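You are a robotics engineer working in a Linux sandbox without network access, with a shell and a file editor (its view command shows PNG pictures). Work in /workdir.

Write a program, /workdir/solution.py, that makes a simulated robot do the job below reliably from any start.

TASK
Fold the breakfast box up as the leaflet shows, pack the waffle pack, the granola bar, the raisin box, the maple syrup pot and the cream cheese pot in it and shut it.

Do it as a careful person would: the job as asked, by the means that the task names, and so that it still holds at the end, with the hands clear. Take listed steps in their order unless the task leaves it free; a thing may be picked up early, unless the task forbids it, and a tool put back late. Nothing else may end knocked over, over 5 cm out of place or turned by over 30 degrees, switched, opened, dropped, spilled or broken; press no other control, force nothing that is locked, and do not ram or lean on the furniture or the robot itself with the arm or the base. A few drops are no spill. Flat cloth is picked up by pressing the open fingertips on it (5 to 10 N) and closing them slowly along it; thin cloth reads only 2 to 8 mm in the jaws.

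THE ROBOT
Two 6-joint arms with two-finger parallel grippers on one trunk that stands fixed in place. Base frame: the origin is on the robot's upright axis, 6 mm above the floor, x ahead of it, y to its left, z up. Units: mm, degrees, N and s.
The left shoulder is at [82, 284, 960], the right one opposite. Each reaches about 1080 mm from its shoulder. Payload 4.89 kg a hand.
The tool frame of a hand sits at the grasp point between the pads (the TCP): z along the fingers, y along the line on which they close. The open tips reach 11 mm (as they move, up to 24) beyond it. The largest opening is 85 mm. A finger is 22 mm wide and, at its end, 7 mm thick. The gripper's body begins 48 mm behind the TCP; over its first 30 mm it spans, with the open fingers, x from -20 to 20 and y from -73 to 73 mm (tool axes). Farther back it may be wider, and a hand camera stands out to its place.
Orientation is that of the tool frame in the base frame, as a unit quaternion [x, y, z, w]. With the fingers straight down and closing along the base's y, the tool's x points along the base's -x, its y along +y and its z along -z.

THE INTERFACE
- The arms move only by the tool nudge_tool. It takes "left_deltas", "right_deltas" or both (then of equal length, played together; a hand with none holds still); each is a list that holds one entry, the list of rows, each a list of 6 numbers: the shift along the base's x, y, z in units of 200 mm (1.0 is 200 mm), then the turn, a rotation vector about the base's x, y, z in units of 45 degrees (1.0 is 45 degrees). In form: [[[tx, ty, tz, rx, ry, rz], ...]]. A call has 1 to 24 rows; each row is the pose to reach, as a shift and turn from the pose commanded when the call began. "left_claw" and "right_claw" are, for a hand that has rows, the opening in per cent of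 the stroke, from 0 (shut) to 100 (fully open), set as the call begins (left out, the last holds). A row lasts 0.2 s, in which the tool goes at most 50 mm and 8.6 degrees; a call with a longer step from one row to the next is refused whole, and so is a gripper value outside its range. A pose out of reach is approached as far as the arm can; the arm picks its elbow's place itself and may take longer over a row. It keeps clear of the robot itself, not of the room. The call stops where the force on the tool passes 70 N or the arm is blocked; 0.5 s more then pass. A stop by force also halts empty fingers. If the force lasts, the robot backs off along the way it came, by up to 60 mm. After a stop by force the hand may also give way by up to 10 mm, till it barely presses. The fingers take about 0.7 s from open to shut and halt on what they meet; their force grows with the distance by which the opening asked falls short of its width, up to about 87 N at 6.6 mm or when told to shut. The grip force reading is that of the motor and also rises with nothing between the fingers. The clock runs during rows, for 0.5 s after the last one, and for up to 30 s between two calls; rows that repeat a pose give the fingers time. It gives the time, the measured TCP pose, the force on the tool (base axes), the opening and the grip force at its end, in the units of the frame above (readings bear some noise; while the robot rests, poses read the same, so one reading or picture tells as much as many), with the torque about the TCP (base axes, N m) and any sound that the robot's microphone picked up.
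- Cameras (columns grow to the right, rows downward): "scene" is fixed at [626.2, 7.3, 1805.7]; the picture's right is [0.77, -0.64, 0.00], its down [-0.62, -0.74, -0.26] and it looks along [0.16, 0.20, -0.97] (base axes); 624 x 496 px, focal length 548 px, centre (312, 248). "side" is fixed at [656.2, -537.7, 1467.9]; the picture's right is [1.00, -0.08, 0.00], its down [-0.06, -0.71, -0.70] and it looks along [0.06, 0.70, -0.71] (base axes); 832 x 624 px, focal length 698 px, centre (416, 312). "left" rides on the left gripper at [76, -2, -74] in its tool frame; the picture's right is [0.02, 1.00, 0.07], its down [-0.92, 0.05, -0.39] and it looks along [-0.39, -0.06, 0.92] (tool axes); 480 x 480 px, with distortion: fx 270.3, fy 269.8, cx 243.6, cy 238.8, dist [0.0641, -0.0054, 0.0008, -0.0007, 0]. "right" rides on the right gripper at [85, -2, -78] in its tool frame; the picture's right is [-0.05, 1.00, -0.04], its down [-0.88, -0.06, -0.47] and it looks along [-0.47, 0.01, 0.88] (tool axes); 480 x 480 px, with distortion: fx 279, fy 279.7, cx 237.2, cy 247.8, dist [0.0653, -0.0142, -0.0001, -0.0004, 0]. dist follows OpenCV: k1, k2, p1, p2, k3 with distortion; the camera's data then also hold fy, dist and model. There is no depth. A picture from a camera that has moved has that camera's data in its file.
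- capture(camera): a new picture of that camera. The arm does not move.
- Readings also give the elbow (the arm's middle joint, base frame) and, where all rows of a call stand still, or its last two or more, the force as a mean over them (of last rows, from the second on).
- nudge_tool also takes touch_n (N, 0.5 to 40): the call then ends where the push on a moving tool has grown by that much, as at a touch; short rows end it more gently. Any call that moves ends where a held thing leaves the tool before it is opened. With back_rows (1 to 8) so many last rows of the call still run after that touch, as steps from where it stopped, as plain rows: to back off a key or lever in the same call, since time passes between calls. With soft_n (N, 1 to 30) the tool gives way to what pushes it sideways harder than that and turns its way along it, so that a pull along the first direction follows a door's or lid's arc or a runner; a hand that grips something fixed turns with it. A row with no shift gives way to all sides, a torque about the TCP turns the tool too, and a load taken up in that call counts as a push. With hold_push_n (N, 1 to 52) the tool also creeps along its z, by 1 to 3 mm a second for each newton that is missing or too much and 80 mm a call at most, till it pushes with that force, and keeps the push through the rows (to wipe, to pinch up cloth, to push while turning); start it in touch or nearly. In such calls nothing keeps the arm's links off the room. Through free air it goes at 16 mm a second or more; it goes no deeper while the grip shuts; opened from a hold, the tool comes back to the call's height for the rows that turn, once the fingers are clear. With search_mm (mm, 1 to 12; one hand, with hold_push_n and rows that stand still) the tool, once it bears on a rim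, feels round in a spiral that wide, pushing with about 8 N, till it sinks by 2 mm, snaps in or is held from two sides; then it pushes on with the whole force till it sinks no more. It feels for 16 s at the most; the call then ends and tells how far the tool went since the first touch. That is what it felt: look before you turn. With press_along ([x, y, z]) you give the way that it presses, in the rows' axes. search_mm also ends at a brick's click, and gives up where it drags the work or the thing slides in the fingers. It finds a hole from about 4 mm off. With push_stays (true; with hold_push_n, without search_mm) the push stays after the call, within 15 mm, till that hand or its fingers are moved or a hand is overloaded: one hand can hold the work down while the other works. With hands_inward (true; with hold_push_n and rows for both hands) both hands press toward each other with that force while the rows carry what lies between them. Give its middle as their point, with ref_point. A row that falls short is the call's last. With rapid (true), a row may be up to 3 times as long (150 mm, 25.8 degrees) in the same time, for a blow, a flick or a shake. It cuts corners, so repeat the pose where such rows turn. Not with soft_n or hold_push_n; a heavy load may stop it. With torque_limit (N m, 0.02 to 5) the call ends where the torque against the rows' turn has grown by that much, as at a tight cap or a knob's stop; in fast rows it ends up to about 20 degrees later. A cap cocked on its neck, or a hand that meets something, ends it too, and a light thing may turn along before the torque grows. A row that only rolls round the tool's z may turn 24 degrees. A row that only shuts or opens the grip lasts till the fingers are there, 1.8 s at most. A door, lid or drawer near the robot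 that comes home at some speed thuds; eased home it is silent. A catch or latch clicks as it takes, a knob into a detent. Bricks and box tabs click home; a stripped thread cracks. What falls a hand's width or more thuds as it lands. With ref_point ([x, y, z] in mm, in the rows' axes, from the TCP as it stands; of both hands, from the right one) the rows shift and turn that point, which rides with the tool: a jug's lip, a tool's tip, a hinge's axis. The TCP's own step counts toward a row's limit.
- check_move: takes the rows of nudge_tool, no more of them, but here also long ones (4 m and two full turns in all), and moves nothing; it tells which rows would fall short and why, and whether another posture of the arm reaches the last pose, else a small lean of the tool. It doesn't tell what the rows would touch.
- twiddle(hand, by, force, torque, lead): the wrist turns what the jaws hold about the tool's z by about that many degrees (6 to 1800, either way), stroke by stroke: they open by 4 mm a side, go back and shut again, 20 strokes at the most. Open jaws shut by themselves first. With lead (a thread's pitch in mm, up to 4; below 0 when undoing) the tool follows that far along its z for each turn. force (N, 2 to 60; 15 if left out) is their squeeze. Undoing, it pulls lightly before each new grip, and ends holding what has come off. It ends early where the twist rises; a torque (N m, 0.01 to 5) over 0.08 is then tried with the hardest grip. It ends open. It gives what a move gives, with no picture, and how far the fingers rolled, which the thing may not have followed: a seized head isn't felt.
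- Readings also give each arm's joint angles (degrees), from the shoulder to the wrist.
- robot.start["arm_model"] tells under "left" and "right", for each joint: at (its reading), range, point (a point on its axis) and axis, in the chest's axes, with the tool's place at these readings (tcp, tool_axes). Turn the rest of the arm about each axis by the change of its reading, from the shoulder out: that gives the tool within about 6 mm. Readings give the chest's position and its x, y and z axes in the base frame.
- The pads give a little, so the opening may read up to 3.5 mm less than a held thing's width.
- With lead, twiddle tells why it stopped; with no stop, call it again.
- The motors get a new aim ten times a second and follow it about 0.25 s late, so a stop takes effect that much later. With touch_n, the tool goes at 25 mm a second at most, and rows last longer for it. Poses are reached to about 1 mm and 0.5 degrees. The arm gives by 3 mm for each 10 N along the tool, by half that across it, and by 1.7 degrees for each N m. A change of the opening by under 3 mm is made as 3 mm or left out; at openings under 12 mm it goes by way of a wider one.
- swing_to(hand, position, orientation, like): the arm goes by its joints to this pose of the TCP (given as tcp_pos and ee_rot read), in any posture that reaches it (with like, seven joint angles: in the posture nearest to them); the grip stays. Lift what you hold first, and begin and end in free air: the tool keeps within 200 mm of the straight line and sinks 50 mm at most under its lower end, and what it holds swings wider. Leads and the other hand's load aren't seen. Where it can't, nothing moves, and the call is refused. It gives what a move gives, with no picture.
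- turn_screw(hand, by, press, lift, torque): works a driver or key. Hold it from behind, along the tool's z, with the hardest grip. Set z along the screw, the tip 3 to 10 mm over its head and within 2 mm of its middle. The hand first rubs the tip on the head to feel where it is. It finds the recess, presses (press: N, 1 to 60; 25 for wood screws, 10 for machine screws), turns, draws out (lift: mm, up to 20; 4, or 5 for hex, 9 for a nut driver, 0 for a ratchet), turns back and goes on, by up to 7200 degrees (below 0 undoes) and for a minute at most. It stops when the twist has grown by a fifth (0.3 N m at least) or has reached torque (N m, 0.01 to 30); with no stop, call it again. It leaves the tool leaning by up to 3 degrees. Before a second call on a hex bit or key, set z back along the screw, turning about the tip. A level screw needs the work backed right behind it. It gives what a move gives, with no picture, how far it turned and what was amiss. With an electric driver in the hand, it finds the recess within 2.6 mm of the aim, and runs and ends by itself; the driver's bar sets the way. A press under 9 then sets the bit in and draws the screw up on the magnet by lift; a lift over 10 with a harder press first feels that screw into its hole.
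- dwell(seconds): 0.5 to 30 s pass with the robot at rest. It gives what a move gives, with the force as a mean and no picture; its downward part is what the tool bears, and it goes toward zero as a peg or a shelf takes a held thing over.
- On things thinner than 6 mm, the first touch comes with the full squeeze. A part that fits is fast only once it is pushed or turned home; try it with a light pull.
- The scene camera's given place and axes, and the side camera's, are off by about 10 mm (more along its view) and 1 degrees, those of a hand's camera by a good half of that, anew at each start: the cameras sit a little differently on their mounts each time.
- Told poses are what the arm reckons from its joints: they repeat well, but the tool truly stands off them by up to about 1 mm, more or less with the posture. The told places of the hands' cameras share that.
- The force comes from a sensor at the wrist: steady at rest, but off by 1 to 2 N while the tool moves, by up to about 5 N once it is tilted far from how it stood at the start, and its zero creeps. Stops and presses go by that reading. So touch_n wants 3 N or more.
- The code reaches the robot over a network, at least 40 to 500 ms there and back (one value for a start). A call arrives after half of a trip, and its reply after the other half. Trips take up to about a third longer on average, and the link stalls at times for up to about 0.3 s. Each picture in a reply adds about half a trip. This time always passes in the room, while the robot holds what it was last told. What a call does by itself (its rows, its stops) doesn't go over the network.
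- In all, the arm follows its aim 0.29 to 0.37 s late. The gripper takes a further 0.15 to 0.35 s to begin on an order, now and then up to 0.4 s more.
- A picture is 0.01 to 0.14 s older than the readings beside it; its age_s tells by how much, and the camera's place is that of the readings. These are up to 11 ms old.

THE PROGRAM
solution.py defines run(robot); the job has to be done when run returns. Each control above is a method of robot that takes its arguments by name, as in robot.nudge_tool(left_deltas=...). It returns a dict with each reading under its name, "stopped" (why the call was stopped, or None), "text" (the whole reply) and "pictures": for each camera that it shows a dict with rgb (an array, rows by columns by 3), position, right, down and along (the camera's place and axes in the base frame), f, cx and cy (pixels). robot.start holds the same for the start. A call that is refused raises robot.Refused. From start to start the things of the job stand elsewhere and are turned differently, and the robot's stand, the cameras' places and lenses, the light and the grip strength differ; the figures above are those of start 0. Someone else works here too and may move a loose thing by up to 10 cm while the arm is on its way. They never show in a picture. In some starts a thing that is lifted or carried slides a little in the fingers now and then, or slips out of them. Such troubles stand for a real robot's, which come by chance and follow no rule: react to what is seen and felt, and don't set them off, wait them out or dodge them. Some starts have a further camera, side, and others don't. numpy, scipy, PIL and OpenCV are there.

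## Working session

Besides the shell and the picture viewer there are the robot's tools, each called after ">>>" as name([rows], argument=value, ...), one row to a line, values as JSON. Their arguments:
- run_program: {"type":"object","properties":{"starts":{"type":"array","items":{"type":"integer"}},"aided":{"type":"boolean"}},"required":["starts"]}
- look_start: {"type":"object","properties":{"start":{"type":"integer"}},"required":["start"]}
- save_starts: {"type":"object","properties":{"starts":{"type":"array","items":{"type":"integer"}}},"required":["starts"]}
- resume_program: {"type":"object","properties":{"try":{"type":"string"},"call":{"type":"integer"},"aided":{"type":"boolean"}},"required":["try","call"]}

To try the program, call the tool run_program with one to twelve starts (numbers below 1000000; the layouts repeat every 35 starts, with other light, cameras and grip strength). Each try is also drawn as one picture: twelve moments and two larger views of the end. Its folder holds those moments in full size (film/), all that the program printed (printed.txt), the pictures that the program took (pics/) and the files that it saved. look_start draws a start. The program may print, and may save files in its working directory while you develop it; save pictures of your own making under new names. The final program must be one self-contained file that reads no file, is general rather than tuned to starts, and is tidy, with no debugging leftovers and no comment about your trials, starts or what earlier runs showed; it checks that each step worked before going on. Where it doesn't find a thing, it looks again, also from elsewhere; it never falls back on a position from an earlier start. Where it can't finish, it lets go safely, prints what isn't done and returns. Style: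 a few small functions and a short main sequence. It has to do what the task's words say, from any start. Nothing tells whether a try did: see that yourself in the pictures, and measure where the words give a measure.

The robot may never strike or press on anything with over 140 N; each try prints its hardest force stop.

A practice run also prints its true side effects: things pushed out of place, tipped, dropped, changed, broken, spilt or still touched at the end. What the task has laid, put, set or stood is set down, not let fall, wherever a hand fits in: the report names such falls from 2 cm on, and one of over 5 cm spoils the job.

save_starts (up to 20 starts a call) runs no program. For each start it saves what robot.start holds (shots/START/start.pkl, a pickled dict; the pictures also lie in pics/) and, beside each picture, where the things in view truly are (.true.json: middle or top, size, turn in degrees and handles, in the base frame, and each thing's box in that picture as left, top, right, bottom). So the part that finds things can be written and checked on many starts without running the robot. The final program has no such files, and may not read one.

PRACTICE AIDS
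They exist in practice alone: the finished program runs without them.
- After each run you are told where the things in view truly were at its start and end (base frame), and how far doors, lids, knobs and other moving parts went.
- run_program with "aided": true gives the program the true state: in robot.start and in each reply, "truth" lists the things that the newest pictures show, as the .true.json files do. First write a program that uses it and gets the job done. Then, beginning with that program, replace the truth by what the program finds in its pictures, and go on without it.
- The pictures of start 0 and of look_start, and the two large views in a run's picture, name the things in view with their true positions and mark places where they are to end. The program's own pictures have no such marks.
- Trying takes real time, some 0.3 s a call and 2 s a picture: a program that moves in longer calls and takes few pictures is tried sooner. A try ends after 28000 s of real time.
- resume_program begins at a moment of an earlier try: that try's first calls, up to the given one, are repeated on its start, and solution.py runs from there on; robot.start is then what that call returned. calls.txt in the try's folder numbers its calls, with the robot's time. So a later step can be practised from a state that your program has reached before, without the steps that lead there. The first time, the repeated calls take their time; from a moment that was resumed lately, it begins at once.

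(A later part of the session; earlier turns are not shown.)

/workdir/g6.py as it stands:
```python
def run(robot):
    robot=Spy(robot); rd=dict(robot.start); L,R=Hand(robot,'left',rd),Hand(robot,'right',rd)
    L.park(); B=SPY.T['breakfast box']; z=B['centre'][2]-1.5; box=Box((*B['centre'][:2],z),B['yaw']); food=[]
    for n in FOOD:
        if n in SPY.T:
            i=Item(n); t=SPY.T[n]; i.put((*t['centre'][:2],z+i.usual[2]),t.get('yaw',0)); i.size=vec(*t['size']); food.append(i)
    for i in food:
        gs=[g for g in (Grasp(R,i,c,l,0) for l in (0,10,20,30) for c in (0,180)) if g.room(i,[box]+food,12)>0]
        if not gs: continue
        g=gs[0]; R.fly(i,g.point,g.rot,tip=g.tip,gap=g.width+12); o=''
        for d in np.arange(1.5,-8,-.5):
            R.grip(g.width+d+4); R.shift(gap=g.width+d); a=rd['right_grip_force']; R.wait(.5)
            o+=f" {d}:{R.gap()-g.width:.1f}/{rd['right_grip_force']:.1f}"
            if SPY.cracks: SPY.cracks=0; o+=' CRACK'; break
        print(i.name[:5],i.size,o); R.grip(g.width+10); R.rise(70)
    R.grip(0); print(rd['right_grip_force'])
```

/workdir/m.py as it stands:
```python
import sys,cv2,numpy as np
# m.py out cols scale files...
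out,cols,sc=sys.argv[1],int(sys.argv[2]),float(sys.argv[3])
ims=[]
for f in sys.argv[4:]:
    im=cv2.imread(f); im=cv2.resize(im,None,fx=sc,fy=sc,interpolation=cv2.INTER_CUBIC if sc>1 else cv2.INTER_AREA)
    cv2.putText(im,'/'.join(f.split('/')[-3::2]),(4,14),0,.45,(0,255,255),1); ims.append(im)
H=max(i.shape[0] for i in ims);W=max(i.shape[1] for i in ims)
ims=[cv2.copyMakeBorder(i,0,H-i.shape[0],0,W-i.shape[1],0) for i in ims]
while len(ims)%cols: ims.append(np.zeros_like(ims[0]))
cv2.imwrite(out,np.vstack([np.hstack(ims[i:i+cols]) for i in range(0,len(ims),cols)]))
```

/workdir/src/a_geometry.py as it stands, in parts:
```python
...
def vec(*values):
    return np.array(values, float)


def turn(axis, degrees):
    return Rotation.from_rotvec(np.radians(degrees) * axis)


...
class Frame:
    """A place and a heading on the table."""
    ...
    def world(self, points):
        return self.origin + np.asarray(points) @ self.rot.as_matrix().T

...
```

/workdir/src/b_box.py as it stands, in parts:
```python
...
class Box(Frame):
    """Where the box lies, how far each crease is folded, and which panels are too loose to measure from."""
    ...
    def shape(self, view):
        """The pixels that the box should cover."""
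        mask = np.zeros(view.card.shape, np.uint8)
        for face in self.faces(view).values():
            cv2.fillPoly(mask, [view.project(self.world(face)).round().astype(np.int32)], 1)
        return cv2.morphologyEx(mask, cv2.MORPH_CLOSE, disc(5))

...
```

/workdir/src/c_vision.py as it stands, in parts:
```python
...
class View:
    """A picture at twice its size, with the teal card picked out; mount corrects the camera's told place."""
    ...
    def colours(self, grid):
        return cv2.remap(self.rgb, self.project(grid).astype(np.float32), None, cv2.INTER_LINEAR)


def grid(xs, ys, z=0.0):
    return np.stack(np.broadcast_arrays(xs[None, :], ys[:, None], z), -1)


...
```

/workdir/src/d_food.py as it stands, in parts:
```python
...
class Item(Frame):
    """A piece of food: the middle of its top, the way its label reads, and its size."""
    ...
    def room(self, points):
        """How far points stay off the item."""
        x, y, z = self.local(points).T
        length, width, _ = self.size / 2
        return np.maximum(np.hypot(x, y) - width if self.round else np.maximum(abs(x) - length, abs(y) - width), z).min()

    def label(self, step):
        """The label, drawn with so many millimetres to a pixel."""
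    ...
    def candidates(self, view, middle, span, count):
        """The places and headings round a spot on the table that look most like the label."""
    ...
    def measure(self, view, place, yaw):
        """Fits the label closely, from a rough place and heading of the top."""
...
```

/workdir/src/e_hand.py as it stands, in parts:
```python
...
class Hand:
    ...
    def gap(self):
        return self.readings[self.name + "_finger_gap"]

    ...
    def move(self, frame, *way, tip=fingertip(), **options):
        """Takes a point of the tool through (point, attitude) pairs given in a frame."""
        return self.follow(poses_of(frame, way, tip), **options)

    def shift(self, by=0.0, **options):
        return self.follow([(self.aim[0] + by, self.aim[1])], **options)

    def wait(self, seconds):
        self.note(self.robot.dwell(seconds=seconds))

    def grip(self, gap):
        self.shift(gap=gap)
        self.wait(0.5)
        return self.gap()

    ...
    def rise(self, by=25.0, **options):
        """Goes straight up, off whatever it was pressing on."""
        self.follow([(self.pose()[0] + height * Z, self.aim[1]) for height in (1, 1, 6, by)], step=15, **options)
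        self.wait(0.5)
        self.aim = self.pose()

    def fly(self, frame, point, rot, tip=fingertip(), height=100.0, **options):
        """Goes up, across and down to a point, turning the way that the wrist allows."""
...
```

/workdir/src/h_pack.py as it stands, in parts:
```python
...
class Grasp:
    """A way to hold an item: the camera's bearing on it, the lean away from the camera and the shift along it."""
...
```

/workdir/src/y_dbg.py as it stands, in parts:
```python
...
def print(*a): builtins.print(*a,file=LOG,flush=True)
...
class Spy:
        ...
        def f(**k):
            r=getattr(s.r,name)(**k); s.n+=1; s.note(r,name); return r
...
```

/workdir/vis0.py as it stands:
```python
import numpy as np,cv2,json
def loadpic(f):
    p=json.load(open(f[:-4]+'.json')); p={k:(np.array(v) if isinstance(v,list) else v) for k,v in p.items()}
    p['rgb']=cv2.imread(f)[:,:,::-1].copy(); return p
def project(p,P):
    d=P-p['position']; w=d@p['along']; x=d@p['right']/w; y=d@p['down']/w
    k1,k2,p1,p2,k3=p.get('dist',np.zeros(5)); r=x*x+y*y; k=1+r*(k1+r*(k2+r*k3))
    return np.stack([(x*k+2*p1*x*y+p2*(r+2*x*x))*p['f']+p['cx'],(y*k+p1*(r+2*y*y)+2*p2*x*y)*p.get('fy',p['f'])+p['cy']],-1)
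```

```bash
cd /workdir; sed -n '/==/,$p' runs/041_start21/log.txt | cut -c1-130 | head -70; echo; tail -22 runs/041_start2/log.txt | cut -c1-100 | grep -E 'seen|locate'; echo; tail -8 runs/041_start0/log.txt | cut -c1-100; grep -E 'ask|crack|down gap' runs/041_start{0,15}/log.txt | cut -c10-110
```

```text
==
370 locate r 0.97 err[1.5 -0.9 0.1] 0.2 |
377 hold r[-0.1 -84.2 57.8] F[0 2 19] g0 |
382 65 l[-93.2 138. 157.7] F[0 2 0] g3 | lw=91 LID=2 box=(765,80,752,3,1)
387 rel |
389 upright l[0.2 97.9 207.1] F[-1 0 1] g0 | LID=9
396 rest |
399 locate r 0.96 err[1.5 -1.2 0.1] -0.1 | BW=35
402 spot raisi 0.88 err[0.2 -0.7] 0 w-0.4 |
plan raisin box 1 ('right', -1, 0, array([747.6, 137.5, 770.6]))
405 still 0.88 [-0.1 0.1 0. ] -0.2 |
426 ask-0.7 gap46.7 gf1 [-0.7 0. -9.6] yaw-0 tilt0 |
429 down gap46.7 gf2 [0.6 -0.5 -9.6] yaw-0 tilt0 | LID=0
436 spot raisi 0.88 err[1.4 0.7] 0 w-0.1 |
439 locate r 0.98 err[1.6 -1.3 0.1] -0.0 |
442 spot waffl 0.75 err[0.1 0.6] -0 w-0.3 |
plan waffle pack 1 ('right', -4, 0, array([722.2,  56.9, 772.6]))
445 still 0.74 [0.4 -0.7 0. ] -0.3 |
466 ask-0.7 gap48.6 gf2 [-0.5 0.3 -9.6] yaw0 tilt0 |
470 down gap48.6 gf3 [-2.1 -0. -9.6] yaw-0 tilt0 |
477 spot waffl 0.76 err[2. -0.1] 0 w0.4 |
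480 locate r 0.98 err[1.5 -1.2 0.1] 0.0 |
483 spot grano 0.85 err[0.7 0.1] 0 w0.4 |
plan granola bar 1 ('right', -4, 0, array([782. ,  60.3, 770.6]))
486 still 0.84 [0.1 0.4 0. ] 0.1 |
   ! 501 heard: crack
522 ask-6.4 gap26.2 gf2 [0.7 -0.3 -8.6] yaw-0 tilt0 |
525 down gap26.2 gf2 [1.7 0.9 -8.6] yaw-0 tilt0 |
532 spot grano 0.67 err[3.4 0.8] 0 w0.6 |
535 locate r 0.99 err[1.7 -0.8 0.1] 0.0 |
538 spot cream 0.82 err[0.8 -1. ] 1 w0.4 |
plan cream cheese pot 1 ('right', 19, 0, array([826. , 117.3, 771.6]))
541 still 0.46 [0.3 -1.3 0. ] -0.3 |
546 spot cream 0.82 err[0.8 -1. ] 1 w0.0 |
549 locate r 0.98 err[1.7 -1.1 0.1] 0.0 |
552 spot cream 0.82 err[0.8 -1.2] 1 w-0.2 |
plan cream cheese pot 1 ('right', 19, 0, array([826. , 116.9, 771.6]))
555 still 0.45 [0.2 -1. 0. ] -0.5 |
560 spot cream 0.82 err[1.2 -1.3] 1 w-0.2 |
563 locate r 0.98 err[1.6 -1.2 0.1] 0.0 |
566 spot maple 0.88 err[0.5 0.3] 1 w-1.5 |
plan maple syrup pot 1 ('right', -4, 0, array([829.6,  52. , 771.6]))
569 still 0.83 [0.2 -0.4 0. ] -0.2 |
588 ask-0.5 gap46.4 gf2 [-0.3 0.4 -9.6] yaw-1 tilt0 |
592 down gap46.4 gf2 [-1.6 0.1 -9.6] yaw-1 tilt0 |
599 spot maple 0.88 err[3.2 1. ] 2 w-0.8 | box=(765,78,751,3,0)
602 locate r 0.97 err[1.4 -1.3 0.1] 0.0 |
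605 spot cream 0.81 err[1.1 -0.8] 1 w0.4 |
plan cream cheese pot 1 ('right', 19, 0, array([826.7, 114.4, 771.6]))
608 still 0.46 [-0.2 -1.7 0. ] -0.3 |
613 spot cream 0.82 err[0.9 -1. ] 1 w0.1 |
616 locate r 0.99 err[1.4 -1. 0.1] 0.1 |
619 spot cream 0.82 err[1. -1.3] 1 w-1.1 |
plan cream cheese pot 1 ('right', 19, 0, array([826.6, 114.8, 771.6]))
622 still 0.47 [-0.1 -1.1 0. ] -0.8 |
627 spot cream 0.81 err[1.1 -1.3] 1 w-1.0 |
630 locate r 0.97 err[1.5 -1.2 0.1] 0.0 |
633 spot cream 0.82 err[1. -1.1] 1 w0.0 |
plan cream cheese pot 1 ('right', 19, 0, array([826.8, 114.6, 771.6]))
636 still 0.47 [-0.1 -1.1 0. ] -0.5 |
641 spot cream 0.82 err[0.9 -1.4] 1 w-0.7 |
644 locate r 0.98 err[1.4 -1.2 0.1] 0.1 |
647 spot cream 0.82 err[1.1 -1.1] 1 w-0.5 |
plan cream cheese pot 1 ('right', 19, 0, array([826.6, 114.6, 771.6]))
650 still 0.46 [-0.4 -1.2 0. ] -0.5 |
655 spot cream 0.82 err[0.9 -0.9] 1 w0.2 |

104 locate r 0.92 err[0.2 0.3 -0.8] 0.2 | lbe=-19
115 locate r 0.92 err[-0.2 -0.2 -0.8] 0.2 |
124 locate l 0.87 err[-0.9 -0. -0.8] 0.2 |
150 locate l 0.77 err[-0.7 0.6 -0.8] 0.4 | rfe=-22 RS=90
150 right side seen 0 |
181 locate l 0.81 err[0.8 0.5 -0.8] 0.5 | rfe=-26 RS=91
181 right side seen 0 |
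212 locate l 0.81 err[0.2 0.7 -0.8] 0.4 | rfe=-26 RS=91
212 right side seen 0 |

plan cream cheese pot 1 ('right', 6, 0, array([767.8, 171.2, 755.9]))
595 still 0.72 [1.7 0.2 0. ] -0.3 |
619 ask-1.9 gap40.9 gf1 [-0.6 0. -9.9] yaw-1 tilt0 |
622 down gap40.9 gf1 [-0.8 -0. -9.9] yaw-1 tilt0 |
630 spot cream 0.61 err[-89.3 30.1] -9 w0.0 |
633 spot cream 0.62 err[-89.9 30.4] -8 w-0.6 |
645 spot cream 0.81 err[1.1 1.8] 1 w0.6 |
648 spot cream 0.61 err[-88.8 29.7] -9 w0.5 |
start0/log.txt:431 ask-1.8 gap47.9 gf3 [-0.3 -0.3 -7.9] yaw-1 tilt0 |
start0/log.txt:434 down gap47.9 gf3 [0.4 0.1 -7.9] yaw0 tilt0 | BW=34
start0/log.txt:472 ask-0.8 gap47.9 gf4 [0.1 -0.7 -9.9] yaw-0 tilt0 |
start0/log.txt:475 down gap47.9 gf4 [-0.4 -0.2 -9.9] yaw0 tilt0 |
start0/log.txt:509 ask-0.4 gap32.9 gf2 [-0.3 -0.9 -8.9] yaw0 tilt0 |
start0/log.txt:513 down gap32.5 gf1 [-0.5 0.6 -8.9] yaw0 tilt0 |
start0/log.txt:565 ask-2.4 gap40.2 gf1 [0.3 -0.4 -9.9] yaw-1 tilt0 |
start0/log.txt:569 down gap40.2 gf1 [-0.3 0.1 -9.9] yaw-2 tilt0 |
start0/log.txt:619 ask-1.9 gap40.9 gf1 [-0.6 0. -9.9] yaw-1 tilt0 |
start0/log.txt:622 down gap40.9 gf1 [-0.8 -0. -9.9] yaw-1 tilt0 |
start15/log.txt:460 ask-1.6 gap49.6 gf2 [-0.1 0.4 -8.5] yaw0 tilt0 |
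start15/log.txt:464 down gap49.6 gf1 [0.3 -0.8 -8.5] yaw1 tilt0 |
start15/log.txt:509 ask-0.9 gap56.8 gf14 [-1.5 0.1 -9.5] yaw1 tilt0 | BW=25 rw=88 box=(792,78,741,-6,
start15/log.txt:514 down gap56.3 gf0 [-33. -205.8 -9.5] yaw-36 tilt0 | box=(792,78,737,-6,0)
start15/log.txt:573 ask0.2 gap58.0 gf2 [-1.6 1.4 -9.5] yaw1 tilt0 |
start15/log.txt:576 down gap58.0 gf1 [-1.8 0.6 -2.5] yaw1 tilt0 |
start15/log.txt:617 ask-0.9 gap30.7 gf2 [-0.1 -0.6 -8.5] yaw-0 tilt0 |
start15/log.txt:620 down gap30.7 gf1 [1.2 -0.4 -8.5] yaw0 tilt0 |
start15/log.txt:663 ask-2.5 gap42.3 gf2 [-0.6 0.2 -9.5] yaw-0 tilt0 |
start15/log.txt:666 down gap42.3 gf2 [-0.1 0.5 -9.5] yaw-1 tilt0 |
```

```bash
cd /workdir && head -6 g6.py > g9.py && cat >> g9.py <<'EOF'
    def F(n=3):
        v=[]
        for _ in range(n): R.wait(.5); v.append(rd['right_grip_force'])
        return np.mean(v)
    for up,dn in ((2,-2),(2.5,-1.7),(3.4,-3.0),(4.4,-3.6)):
        R.grip(40); o=''
        for k in range(8): R.grip(R.gap()+up); R.grip(R.gap()+dn); o+=f' {R.gap()}'
        print(up,dn,o)
    for i in food[3::-1]:
        gs=[g for g in (Grasp(R,i,c,l,0) for l in (0,10,20,30) for c in (0,180)) if g.room(i,[box]+food,12)>0]
        g=gs[0]; R.fly(i,g.point,g.rot,tip=g.tip,gap=g.width+12); o=''; w=g.width
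        if i.round:
            for d in np.arange(-.6,-3.3,-.2):
                o+=f' {d:.1f}:'
                for pre in (4,4.4,8): R.grip(w+pre); R.grip(w+d); o+=f'{F():.1f},'
            print(o)
        else:
          for rep in range(12):
            o=''
            for d,t in [(d,t) for d in (1,0,-1,-2,-3) for t in (0,1,2,3)]:
                R.move(i,(g.point,turn(X,t)*g.rot),tip=g.tip,gap=w+d+4); R.grip(w+d); f=F(); o+=f' {f:.1f}'
                if f>.9 or SPY.cracks: break
            R.shift(15*Z); o+=f' ({d},{t}) lifted {F():.1f}'; R.wait(20); o+=f" {F():.1f} up{SPY.T[i.name]['centre'][2]-z-9:.0f}"; R.shift(-15*Z,step=4)
            print(i.name[:4],o,'CRACK'*SPY.cracks)
            if SPY.cracks: SPY.cracks=0; break
        R.grip(w+10); R.rise(70)
EOF
./bd g9.py
```

```text
(no output)
```

>>> run_program(starts=[0], aided=true)

```text
start 0: the program ran to its end; ended at 4012 s after 2536 calls; force stops 0; side effects: none; picture: runs/042_start0/film.png
truly, at the start (base frame, mm): breakfast box middle [710.0, 246.0, 736.0], turned 6.0 degrees; waffle pack middle [809.0, -193.0, 744.0], turned 14.0 degrees; breakfast box inside top [709.0, 248.0, 737.0], turned 6.0 degrees; granola bar middle [861.0, -39.0, 743.0], turned 70.0 degrees; raisin box middle [667.0, -111.0, 744.0], turned 52.0 degrees; maple syrup pot middle [768.0, -60.0, 743.0], turned -18.0 degrees; cream cheese pot middle [1035.0, 48.0, 743.0], turned -37.0 degrees; breakfast box back wall middle [698.0, 364.0, 736.0], turned to -0.0 degrees (shut 90.0, open 0.0); breakfast box lid middle [687.0, 477.0, 736.0], turned to 0.0 degrees (shut 90.0, open 0.0); breakfast box left back ear middle [571.0, 351.0, 736.0], turned to 0.0 degrees (shut 90.0, open 0.0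); breakfast box left lid wing middle [570.0, 469.0, 736.0], turned to 0.0 degrees (shut 90.0, open 0.0); breakfast box right back ear middle [826.0, 376.0, 736.0], turned to 0.0 degrees (shut 90.0, open 0.0); breakfast box right lid wing middle [804.0, 491.0, 736.0], turned to 0.0 degrees (shut 90.0, open 0.0); breakfast box left side middle [582.0, 234.0, 736.0], turned to 0.0 degrees (shut 90.0, open 0.0); breakfast box lid flap middle [677.0, 585.0, 736.0], turned to 0.0 degrees (shut 90.0, open 0.0); breakfast box right side middle [837.0, 259.0, 736.0], turned to 0.0 degrees (shut 90.0, open 0.0)
truly, at the end (base frame, mm): breakfast box middle [710.0, 246.0, 736.0], turned 6.0 degrees; waffle pack middle [809.0, -195.0, 744.0], turned 14.0 degrees; breakfast box inside top [709.0, 248.0, 737.0], turned 6.0 degrees; granola bar middle [863.0, -40.0, 743.0], turned 70.0 degrees; raisin box middle [666.0, -112.0, 744.0], turned 52.0 degrees; maple syrup pot middle [769.0, -60.0, 743.0], turned -18.0 degrees; cream cheese pot middle [1035.0, 48.0, 743.0], turned -37.0 degrees; breakfast box inner wall middle [727.0, 70.0, 736.0], turned to -0.0 degrees (shut 90.0, open 0.0); breakfast box left lid wing middle [570.0, 469.0, 736.0], turned to 0.0 degrees (shut 90.0, open 0.0); breakfast box left back ear middle [571.0, 351.0, 736.0], turned to 0.0 degrees (shut 90.0, open 0.0); breakfast box wall top middle [724.0, 99.0, 736.0], turned to -0.0 degrees (shut 90.0, open 0.0); breakfast box lid middle [687.0, 477.0, 736.0], turned to 0.0 degrees (shut 90.0, open 0.0); breakfast box front wall middle [721.0, 129.0, 736.0], turned to -0.0 degrees (shut 90.0, open 0.0); breakfast box right front ear middle [848.0, 142.0, 736.0], turned to -0.0 degrees (shut 90.0, open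 0.0); breakfast box back wall middle [698.0, 364.0, 736.0], turned to -0.0 degrees (shut 90.0, open 0.0); breakfast box lid flap middle [677.0, 585.0, 736.0], turned to 0.0 degrees (shut 90.0, open 0.0)
truly, parts that move: breakfast box back wall turns from 90 (shut) to 0 (open) degrees: -0 at the start, -0 to -0 on the way, -0 at the end; breakfast box lid turns from 90 (shut) to 0 (open) degrees: 0 at the start, 0 to 0 on the way, 0 at the end; breakfast box left back ear turns from 90 (shut) to 0 (open) degrees: 0 at the start, 0 to 0 on the way, 0 at the end; breakfast box left lid wing turns from 90 (shut) to 0 (open) degrees: 0 at the start, 0 to 0 on the way, 0 at the end; breakfast box right back ear turns from 90 (shut) to 0 (open) degrees: 0 at the start, 0 to 0 on the way, 0 at the end; breakfast box right lid wing turns from 90 (shut) to 0 (open) degrees: 0 at the start, 0 to 0 on the way, 0 at the end; breakfast box left side turns from 90 (shut) to 0 (open) degrees: 0 at the start, 0 to 0 on the way, 0 at the end; breakfast box lid flap turns from 90 (shut) to 0 (open) degrees: 0 at the start, 0 to 0 on the way, 0 at the end
```

```bash
cd /workdir && ./lg | cut -c1-400
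```

```text
2 -2  40.2 43.8 46.5 49.3 52.5 55.6 58.4 61.2
2.5 -1.7  43.8 46.5 49.7 52.5 55.6 58.4 61.6 64.4
3.4 -3.0  40.2 40.2 40.2 40.2 41.3 42.0 42.0 42.0
4.4 -3.6  39.9 41.3 42.0 42.0 42.0 42.0 42.0 43.0
   ! 347 stopped in row 1 (right hand): the held thing left the tool; the commanded 
   ! 355 stopped in row 1 (right hand): the held thing left the tool; the commanded 
   ! 363 stopped in row 1 (right hand): the held thing left the tool; the commanded 
   ! 364 stopped in row 1 (right hand): the held thing left the tool; the commanded 
   ! 379 stopped in row 1 (right hand): the held thing left the tool; the commanded 
   ! 380 stopped in row 1 (right hand): the held thing left the tool; the commanded 
   ! 381 stopped in row 1 (right hand): the held thing left the tool; the commanded 
   ! 382 stopped in row 1 (right hand): the held thing left the tool; the commanded 
   ! 383 stopped in row 1 (right hand): the held thing left the tool; the commanded 
   ! 391 stopped in row 1 (right hand): the held thing left the tool; the commanded 
   ! 392 stopped in row 1 (right hand): the held thing left the tool; the commanded 
   ! 393 stopped in row 1 (right hand): the held thing left the tool; the commanded 
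   ! 394 stopped in row 1 (right hand): the held thing left the tool; the commanded 
   ! 395 stopped in row 1 (right hand): the held thing left the tool; the commanded 
   ! 396 stopped in row 1 (right hand): the held thing left the tool; the commanded 
   ! 397 stopped in row 1 (right hand): the held thing left the tool; the commanded 
   ! 398 stopped in row 1 (right hand): the held thing left the tool; the commanded 
   ! 406 stopped in row 1 (right hand): the held thing left the tool; the commanded 
   ! 407 stopped in row 1 (right hand): the held thing left the tool; the commanded 
   ! 408 stopped in row 1 (right hand): the held thing left the tool; the commanded 
   ! 409 stopped in row 1 (right hand): the held thing left the tool; the commanded 
   ! 410 stopped in row 1 (right hand): the held thing left the tool; the commanded 
   ! 411 stopped in row 1 (right hand): the held thing left the tool; the commanded 
   ! 412 stopped in row 1 (right hand): the held thing left the tool; the commanded 
   ! 413 stopped in row 1 (right hand): the held thing left the tool; the commanded 
   ! 414 stopped in row 1 (right hand): the held thing left the tool; the commanded 
   ! 415 stopped in row 1 (right hand): the held thing left the tool; the commanded 
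   ! 416 stopped in row 1 (right hand): the held thing left the tool; the commanded 
   ! 417 stopped in row 1 (right hand): the held thing left the tool; the commanded 
 -0.6:0.1,0.1,0.1, -0.8:0.0,0.1,0.1, -1.0:0.1,0.1,0.1, -1.2:0.0,2.4,1.5, -1.4:1.1,0.8,0.8, -1.6:3.2,1.8,1.3, -1.8:4.2,2.0,1.5, -2.0:4.3,2.4,5.1, -2.2:2.6,5.8,2.9, -2.4:5.9,7.6,3.6, -2.6:6.4,9.1,8.7, -2.8:17.3,14.6,17.0, -3.0:21.4,22.8,23.2, -3.2:22.8,22.8,22.9,
rais  0.0 0.1 0.0 0.1 0.5 0.6 1.0 (0,2) lifted 0.6 0.9 up16 
rais  0.1 0.0 0.0 0.1 0.1 0.1 0.3 1.1 (0,3) lifted 1.1 1.2 up16 
rais  0.2 0.1 0.1 0.2 0.1 0.0 0.2 0.7 2.5 (-1,0) lifted 2.2 2.5 up16 
rais  0.1 0.0 0.2 0.3 0.1 0.3 0.3 0.2 1.5 (-1,0) lifted 1.8 1.4 up14 
rais  0.1 0.1 0.1 0.1 0.2 0.1 0.0 0.1 1.5 (-1,0) lifted 1.6 1.6 up14 
rais  0.1 0.1 0.1 0.1 0.1 0.3 0.1 0.0 1.0 (-1,0) lifted 1.1 0.9 up14 
rais  0.1 0.0 0.1 0.0 0.1 0.3 0.6 1.6 (0,3) lifted 1.1 1.2 up14 
rais  0.1 0.1 0.1 0.0 0.1 0.0 0.7 0.6 2.3 (-1,0) lifted 2.3 2.6 up14 
rais  0.2 0.1 0.1 0.0 0.1 0.1 0.1 0.0 1.1 (-1,0) lifted 1.2 1.0 up14 
rais  0.3 0.2 0.1 0.0 0.2 0.1 0.0 0.1 1.5 (-1,0) lifted 1.9 1.7 up14 
rais  0.1 0.1 0.1 0.1 0.0 0.2 0.0 0.1 1.3 (-1,0) lifted 1.3 1.1 up14 
rais  0.0 0.0 0.1 0.0 0.1 0.0 0.2 0.1 0.5 4.5 (-1,1) lifted 4.1 5.0 up16 
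gran  0.1 0.1 0.0 0.4 0.2 0.0 0.2 0.9 2.1 (-1,0) lifted 1.9 1.9 up14 
gran  0.1 0.0 0.1 0.3 0.1 0.1 0.0 0.0 2.2 (-1,0) lifted 1.9 2.4 up14 
gran  0.1 0.1 0.2 0.1 0.0 0.1 0.1 0.0 1.6 (-1,0) lifted 1.5 1.4 up16 
gran  0.0 0.2 0.1 0.1 0.1 0.1 0.2 0.1 1.6 (-1,0) lifted 1.7 1.8 up14 
gran  0.0 0.1 0.1 0.0 0.1 0.0 0.2 0.2 1.4 (-1,0) lifted 1.2 1.2 up14 
gran  0.1 0.1 0.3 0.0 0.3 0.1 0.1 0.4 1.0 (-1,0) lifted 0.9 0.6 up14 
gran  0.3 0.1 0.1 0.1 0.4 0.0 0.3 0.0 0.8 0.6 4.6 (-1,2) lifted 4.5 4.7 up14 
gran  0.1 0.2 0.0 0.1 0.2 0.2 0.1 0.1 1.3 (-1,0) lifted 1.7 1.8 up14 
gran  0.1 0.0 0.1 0.0 0.0 0.1 0.0 0.1 0.7 0.7 4.7 (-1,2) lifted 4.6 4.4 up14 
gran  0.0 0.1 0.0 0.1 0.1 0.1 0.0 0.0 1.0 (-1,0) lifted 1.3 0.9 up14 
gran  0.1 0.0 0.1 0.3 0.1 0.2 0.1 0.1 0.7 4.4 (-1,1) lifted 4.2 4.3 up14 
gran  0.2 0.0 0.0 0.1 0.1 0.1 0.2 0.1 2.2 (-1,0) lifted 2.4 2.5 up14 
waff  0.1 0.1 0.1 0.0 0.9 (0,0) lifted 0.7 1.0 up14 
waff  0.1 0.1 0.1 0.0 0.9 0.6 0.4 1.1 (0,3) lifted 0.7 0.9 up14 
waff  0.0 0.1 0.0 1.0 (1,3) lifted 0.5 0.8 up14 
waff  0.0 0.1 0.2 0.3 2.3 (0,0) lifted 2.2 2.2 up14 
waff  0.0 0.1 0.3 0.1 0.8 1.0 (0,1) lifted 0.8 1.1 up16 
waff  0.3 0.1 0.1 0.1 0.3 0.1 0.3 0.8 2.5 (-1,0) lifted 2.2 2.7 up14 
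waff  0.2 0.3 0.1 0.1 1.6 (0,0) lifted 1.4 0.9 up14 
waff  0.2 0.1 0.2 0.0 1.5 (0,0) lifted 1.2 1.1 up14 
waff  0.1 0.1 0.0 0.1 0.5 0.2 0.4 1.1 (0,3) lifted 1.0 0.6 up14 
waff  0.1 0.2 0.1 0.9 2.1 (0,0) lifted 1.8 1.9 up16 
waff  0.0 0.1 0.1 0.1 1.3 (0,0) lifted 1.5 1.1 up14 
waff  0.1 0.1 0.2 0.0 1.1 (0,0) lifted 0.8 1.0 up14 
```

```bash
cd /workdir
sed -n '/==/,$p' runs/041_start15/log.txt | cut -c1-150 | sed -n 14,34p; ls runs/041_start21/pics | tail -4; ls runs/041_start2/pics | tail -6; ls runs/041_start15/pics | tail -60 | tr '\n' ' ' | sed 's/[0-9]*_[a-z]*.json//g'
```

```text
471 spot raisi 0.87 err[1.5 0.8] -1 w0.7 |
474 locate r 0.97 err[0. -2.1 -0. ] -0.3 |
477 spot waffl 0.76 err[0.2 1.3] -0 w0.2 |
plan waffle pack 1 None
plan waffle pack 20 ('left', 99, 10, array([ 922.6, -209.1,  755.5]))
483 still 0.74 [-0.2 -0.5 0. ] 0.3 | BW=27 rw=90 box=(791,76,737,-5,0)
509 ask-0.9 gap56.8 gf14 [-1.5 0.1 -9.5] yaw1 tilt0 | BW=25 rw=88 box=(792,78,741,-6,2)
   ! 511 stopped in row 7 (left hand): the held thing left the tool; the commanded p
   ! 514 the left forearm leant on something, up to 22 N
514 down gap56.3 gf0 [-33. -205.8 -9.5] yaw-36 tilt0 | box=(792,78,737,-6,0)
   ! 515 the left forearm leant on something, up to 22 N
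   ! 516 the left forearm leant on something, up to 21 N
   ! 517 the left forearm leant on something, up to 21 N
525 spot waffl 0.34 err[-203.7 -139.7] -33 w-1.6 | box=(794,78,737,-6,0)
528 spot waffl 0.25 err[-99.8 -179.8] -32 w-5.5 |
540 spot waffl 0.76 err[1.6 -0.8] 0 w-0.1 |
543 spot waffl 0.76 err[0.8 1.1] 0 w0.2 |
546 locate r 0.97 err[-0.6 -2.2 -0. ] -0.0 |
549 spot waffl 0.76 err[0.3 1.1] 0 w0.1 |
plan waffle pack 1 None
plan waffle pack 20 ('left', 74, 10, array([ 922.6, -209.1,  755.5]))
709_right.json
709_right.png
714_right.json
714_right.png
180_left.json
180_left.png
214_left.json
214_left.png
247_left.json
247_left.png
 483_right.png  522_right.png  525_right.png  528_right.png  534_left.png  578_right.png  581_right.png  584_right.png  587_right.png  590_right.png  593_right.png  596_right.png  599_right.png  602_right.png  609_left.png  642_right.png  645_right.png  648_right.png  651_right.png  683_right.png  686_right.png  689_right.png  695_left.png  733_right.png  736_right.png  739_right.png  742_right.png  745_right.png  748_right.png  751_right.png 
```

```bash
cd /workdir && python3 m.py /tmp/a.png 3 0.8 runs/041_start21/pics/709_right.png runs/041_start2/pics/247_left.png runs/041_start15/pics/751_right.png; sed -n '/==/,$p' runs/041_start15/log.txt | cut -c1-150 | sed -n 35,46p
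```

```text
555 still 0.74 [0. 0.1 0. ] 0.2 |
573 ask0.2 gap58.0 gf2 [-1.6 1.4 -9.5] yaw1 tilt0 |
   ! 576 the left forearm leant on something, up to 23 N
576 down gap58.0 gf1 [-1.8 0.6 -2.5] yaw1 tilt0 |
   ! 577 the left forearm leant on something, up to 30 N
   ! 578 the left forearm leant on something, up to 30 N
   ! 579 the left forearm leant on something, up to 30 N
587 spot waffl 0.75 err[-0. 0.9] 0 w0.2 |
590 locate r 0.98 err[-0.4 -2. -0. ] -0.1 |
593 spot grano 0.84 err[-0.2 0.5] -1 w-0.1 |
plan granola bar 1 ('right', -4, 0, array([807.4,  54.8, 756.5]))
596 still 0.82 [0.7 0.2 0. ] 0.1 |
```

View /tmp/a.png

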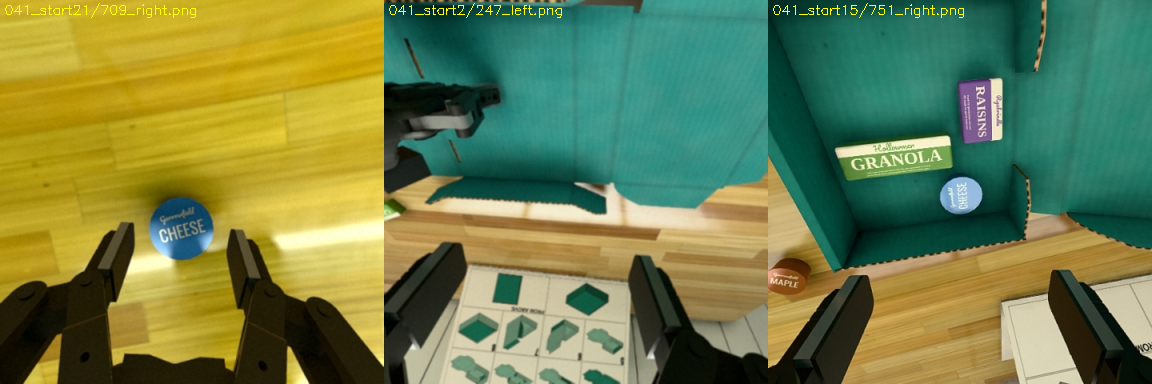

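```bash
cd /workdir && cat dev.py; cat > t14.py <<'EOF'
exec(open('dev.py').read())
EOF
python3 - <<'EOF'
import cv2,numpy as np
im=cv2.imread('/workdir/shots/0/pics/'+[f for f in __import__('os').listdir('/workdir/shots/0/pics') if 'side' in f and f.endswith('png')][0])
H=cv2.getPerspectiveTransform(np.float32([[598,-3],[780,123],[640,297],[512,153]]),np.float32([[0,0],[900,0],[900,640],[0,640]]))
cv2.imwrite('/tmp/a.png',cv2.warpPerspective(im,H,(900,640),flags=cv2.INTER_CUBIC))
EOF
```

```text
import time,os,glob,json,sys
exec(''.join(open(f).read() for f in sorted(glob.glob('src/[a-w]*.py'))))
from vis0 import loadpic
from ortho import load
np.set_printoptions(precision=1,suppress=True,linewidth=200)
def survey_data(d):
    fs=[f for f in sorted(glob.glob(d+'/pics/*.png')) if '000_' not in f]
    T=json.loads(open(d+'/truth.jsonl').readlines()[-1])[1]
    M={'left':np.zeros(6),'right':np.zeros(6),'scene':np.zeros(6)}
    vs=[View(loadpic(f),M[f.split('_')[-1][:-4]]) for f in fs]
    B=T['breakfast box']; b=Box((*B['centre'][:2],(B['centre'][2]+sum(B['foot_top_z']))/3-1.5),B['yaw'])
    fit(b,vs[:6],[M['left'],M['right']])
    return b,vs,T
```

View /tmp/a.png

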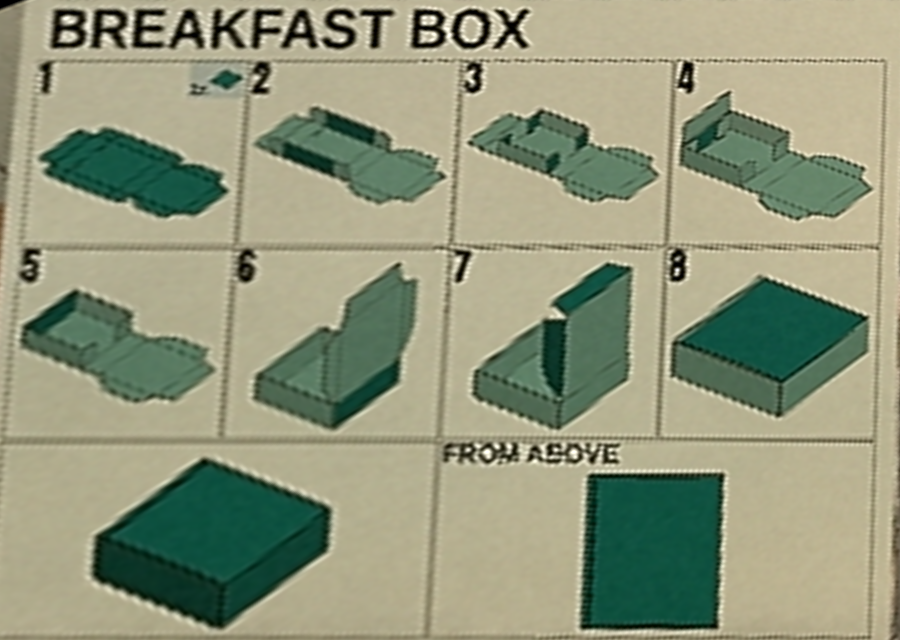

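```bash
cd /workdir && for s in 2 21 15 0; do grep -B0 -A0 -E '^\[' runs/041_start$s/log.txt; done; cat > t14.py <<'EOF'
exec(open('dev.py').read())
def log(*a): pass
def ferr(*a): return ''
def mounts(d):
    l=[l for l in open(d+'/log.txt') if l[0]=='['][0]; import re
    a=[np.array(x.split(),float) for x in re.findall(r'\[(.*?)\]',l)]; return {'left':a[2],'right':a[3]}
def pic(d,n):
    f=glob.glob(f'runs/{d}/pics/{n}_*.png')[0]; return View(loadpic(f),mounts('runs/'+d)[f.split('_')[-1][:-4]])
if __name__=='__main__':
  v=pic('041_start2',247); b=Box((692,180,741.5),4.4); b.angles['left side']=90
  for a in range(0,120,10):
    b.angles['right side']=a; c=b.shape(v)>0; print(a,v.bare[c].sum(),v.card[c].sum())
  b.angles['right side']=90
  im=v.rgb[...,::-1].copy(); im[cv2.Canny(b.shape(v)*255,9,9)>0]=(0,0,255); im[cv2.Canny(v.card*255,9,9)>0]=(255,255,255); cv2.imwrite('/tmp/a.png',im[300:750])
  v=pic('041_start21',709); it=Item('cream cheese pot'); print(v.colours(grid(np.arange(1010,1030,2.),np.arange(-193,-173,2.),768)).mean((0,1)), it.label(1).mean((0,1)))
  for c in it.candidates(v,vec(1021,-183,749.5),60,2): print(c,it.measure(v,*c[1:]))
EOF
python3 t14.py
```

```text
[631.1 174.7 740.7] 3.5 [693.  178.5 740.7] [-1.2 -1.2 -7.9  0.1  0.2  0.3] [-1.5 -1.  10.5 -0.7 -0.5  0.6]
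[640.2 175.1 749.6] 3.5 [705.1 129.  749.6] [-1.7  4.8 -3.  -0.5  0.3 -0.4] [ 3.7  1.9 12.7 -0.3 -0.1  0. ]
[672.6 214.9 735.5] 0.0 [734.6 134.9 735.5] [-6.5 -3.  -4.9  0.4 -0.4 -1.2] [-0.2  1.6 -9.2  0.2 -0.   0.2]
[580.4 234.5 733.9] 5.5 [647.8 180.7 733.9] [-1.2  0.5 -8.6  0.6 -0.8  0.1] [-2.6  4.1 -0.7 -0.4  0.5 -0. ]
0 16205 431760
10 19361 432337
20 22162 432640
30 24377 432818
40 25826 432907
50 26282 432949
60 25592 432973
70 23654 432910
80 20629 432548
90 16771 431638
100 15184 427115
110 13937 420946
[ 61.2 101.1 121.6] [ 96.2 143.3 191.8]
(0.4751470386981964, array([1022.2, -183.6,  768.5]), 288) (np.float64(0.4645838737487793), array([1021.6, -185.2,  768.5]), np.float64(280.37489728144897), np.float64(0.9999282859136054))[ WARN:0@0.587] global loadsave.cpp:1063 imwrite_ Unsupported depth image for selected encoder is fallbacked to CV_8U.
```

View /tmp/a.png

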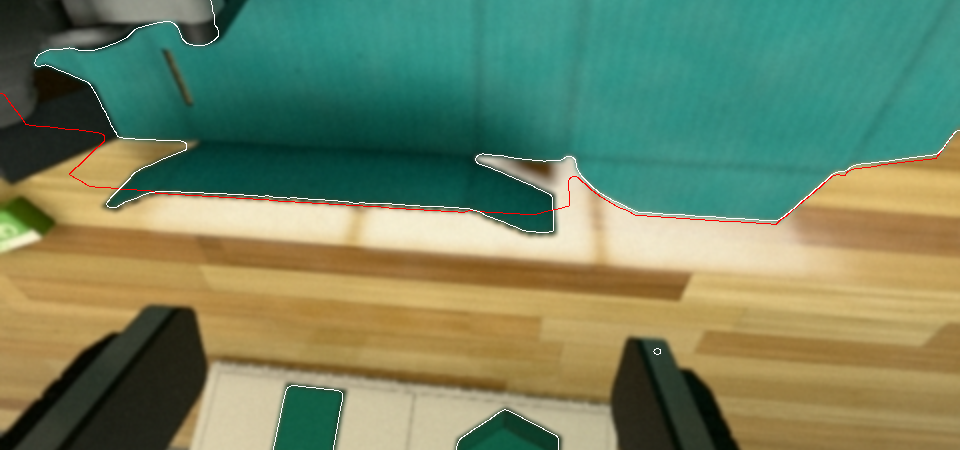

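```bash
cd /workdir && cat > t15.py <<'EOF'
from t14 import *
it=Item('cream cheese pot'); out=[]
for d,n,p,y in (('041_start21',709,(1021.6,-185.2,768.5),280),('041_start21',714,(1021.6,-184,768.5),280),('041_start15',751,(860,103,757.5),173)):
    v=pic(d,n); m=it.measure(v,vec(*p),y); print(m)
    out.append(v.colours(Frame(m[1],m[2]).world(grid(np.arange(-25,25,.2),-np.arange(-25,25,.2)))))
    print([ (round(c[0],2),c[1]) for c in it.candidates(v,vec(*p)-19*Z,130,5)])
l=np.zeros((250,250,3)); l[55:195,45:205]=cv2.resize(it.label(1),None,fx=5,fy=5)
cv2.imwrite('/tmp/a.png',np.hstack(out+[l])[...,::-1].astype(np.uint8))
EOF
python3 t15.py
```

```text
(np.float64(0.464741587638855), array([1021.7, -185.2,  768.5]), np.float64(280.3178720476915), np.float64(1.0029609078699864))
[(0.45, array([1022.2, -184. ,  768.5]))]
(np.float64(0.8213668465614319), array([1022.2, -183.9,  768.5]), np.float64(281.0886610452659), np.float64(1.0750945136237489))
[(0.69, array([1022.9, -184.8,  768.5]))]
(np.float64(0.7154324054718018), array([858.8, 103.3, 757.5]), np.float64(174.1571480105691), np.float64(0.9744538570028232))
[(0.63, array([775. , 146.7, 757.5])), (0.6, array([795.5, 122.8, 757.5])), (0.54, array([796.8, 149.2, 757.5])), (0.47, array([774.4, 125. , 757.5])), (0.43, array([846.6, 104.3, 757.5]))]
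```

View /tmp/a.png

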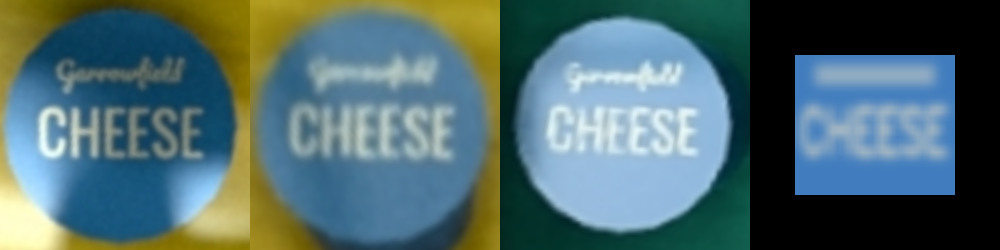

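```bash
cd /workdir && cat t12.py; python3 m.py /tmp/a.png 2 0.7 runs/041_start15/pics/534_left.png runs/041_start15/film/$(ls runs/041_start15/film | sed -n 9p); ls runs/041_start15/film | tr '\n' ' '; grep -E '^(509|514|576) ' runs/041_start15/calls.txt
```

```text
from dev import *
import dev,pickle
LY=pickle.load(open('layouts.pkl','rb'))
rd={f'{h}_{k}':v for h in('left','right') for k,v in(('tcp_pos',(0,0,0)),('ee_rot',(0,1,0,0)))}
L,R=Hand(None,'left',rd),Hand(None,'right',rd)
out=[]
def tr(g,t):
    lean=np.degrees(np.arccos(min(1,-g.rot.apply(Z)[2])))
    out.append(f"{g.item.name[:3]}{'>' if t.origin[2]>g.item.origin[2] else '~'}{g.hand.name[0].upper()}"+(f'{lean:.0f}' if lean>1 else '')+(f's{g.skew}' if g.skew else '')+('a' if g.point[0] else '')); g.item.put(t.origin,t.yaw)
dev.transfer=tr; dev.locate=lambda *a:0; dev.print=lambda *a: out.append(f'NOSPOT{a[1][:3]}{a[2]}') if a[0]=="plan" and a[2]!=1 and not a[3] else 0
Table.find=Table.scan=Table.take_over=lambda *a:0
for s,(o,yaw,eo,eyaw,T) in LY.items():
    if len(sys.argv)>1 and str(s) not in sys.argv: continue
    b=Box(o,yaw); e=Frame(eo,eyaw); tb=Table((L,R),b,e); out.clear(); t0=time.time()
    tb.food=[i for i in tb.food if i.name in T]
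    for i in tb.food: t=T[i.name]; i.put((*t['centre'][:2],o[2]+i.usual[2]),t.get('yaw',0)); i.size=vec(*t['size'])
    dev.find_edge=lambda *a:e.child(0,pickle.load(open('ends.pkl','rb'))[s]); pl=tb.clear(folding_places(R,e)); out.append('|'); g=pl.child(53,-55); b.put(g.origin,g.yaw); b.angles['front wall']=90
    try: tb.pack()
    except Failed as x: out.append(str(x))
    print(s,f'{o[1]:.0f}>{pl.origin[1]:.0f}',*out,f'{time.time()-t0:.0f}s',flush=True)
00_0s.png 01_29s.png 02_81s.png 03_137s.png 04_199s.png 05_278s.png 06_434s.png 07_601s.png 08_744s.png 09_872s.png 10_1083s.png 11_1256s.png 509 938.3 s dwell
514 956.8 s nudge_tool
576 1062.6 s nudge_tool
```

```bash
cd /workdir && (python3 t12.py $(seq 0 17) > /tmp/p1 & python3 t12.py $(seq 18 34) > /tmp/p2; wait); cat /tmp/p1 /tmp/p2 | sed 's/ [a-z]*>R\b//g; s/ [0-9]*s$//' | tr '\n' ';'
```

```text
0 246>179 | cre~L40 cre>R10;1 206>203 | NOSPOTwaf0 NOSPOTwaf0 cre>L waf~L30;2 189>180 | cre>L map>R10;3 134>159 | gra>R20;4 296>135 rai~R | gra~R50s20 cre>R10 map>L10;5 98>146 | cre>R10;6 257>191 | cre>R30 map>R10;7 181>171 | cre>L;8 328>242 rai~R | cre>L map>R10;9 174>187 |;10 231>167 | waf~L50 cre>L;11 290>175 | waf>R20 gra~R50 cre>L10;12 254>247 | rai>R10 cre>L10;13 100>176 | cre>R10;14 261>250 waf~R | rai>L cre~L30 cre>L;15 216>136 | rai>R10 waf~L50s10a cre>L map>R10;16 205>190 | waf~R40s10 cre>R10;17 22>122 rai~R10 map~R | cre>R10;18 209>159 cre~R | rai~R30s10 cre>L;19 230>205 | gra>R10 cre>L;20 245>140 rai~R gra~R | cre>R10;21 185>127 | cre>R20;22 312>155 gra~R cre~R map~R10 | NOSPOTwaf0 NOSPOTwaf0 cre>L waf~R40;23 93>264 | rai>L waf>R10 cre>L map>R10;24 129>166 | cre>R10;25 160>173 | gra>R30 cre>R10;26 157>137 gra~R20 |;27 171>177 | waf~R40 cre>R10;28 219>163 | gra~L50a cre>R10;29 181>168 | gra~R30s10 cre>R30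;30 159>153 | rai~R30 waf>R30;31 91>193 | waf~R40s20 cre>R10;32 272>172 | gra>R30 cre>L;33 340>238 map~R | rai>L cre>R10 map>L;34 137>178 | waf>R10 cre>L;
```

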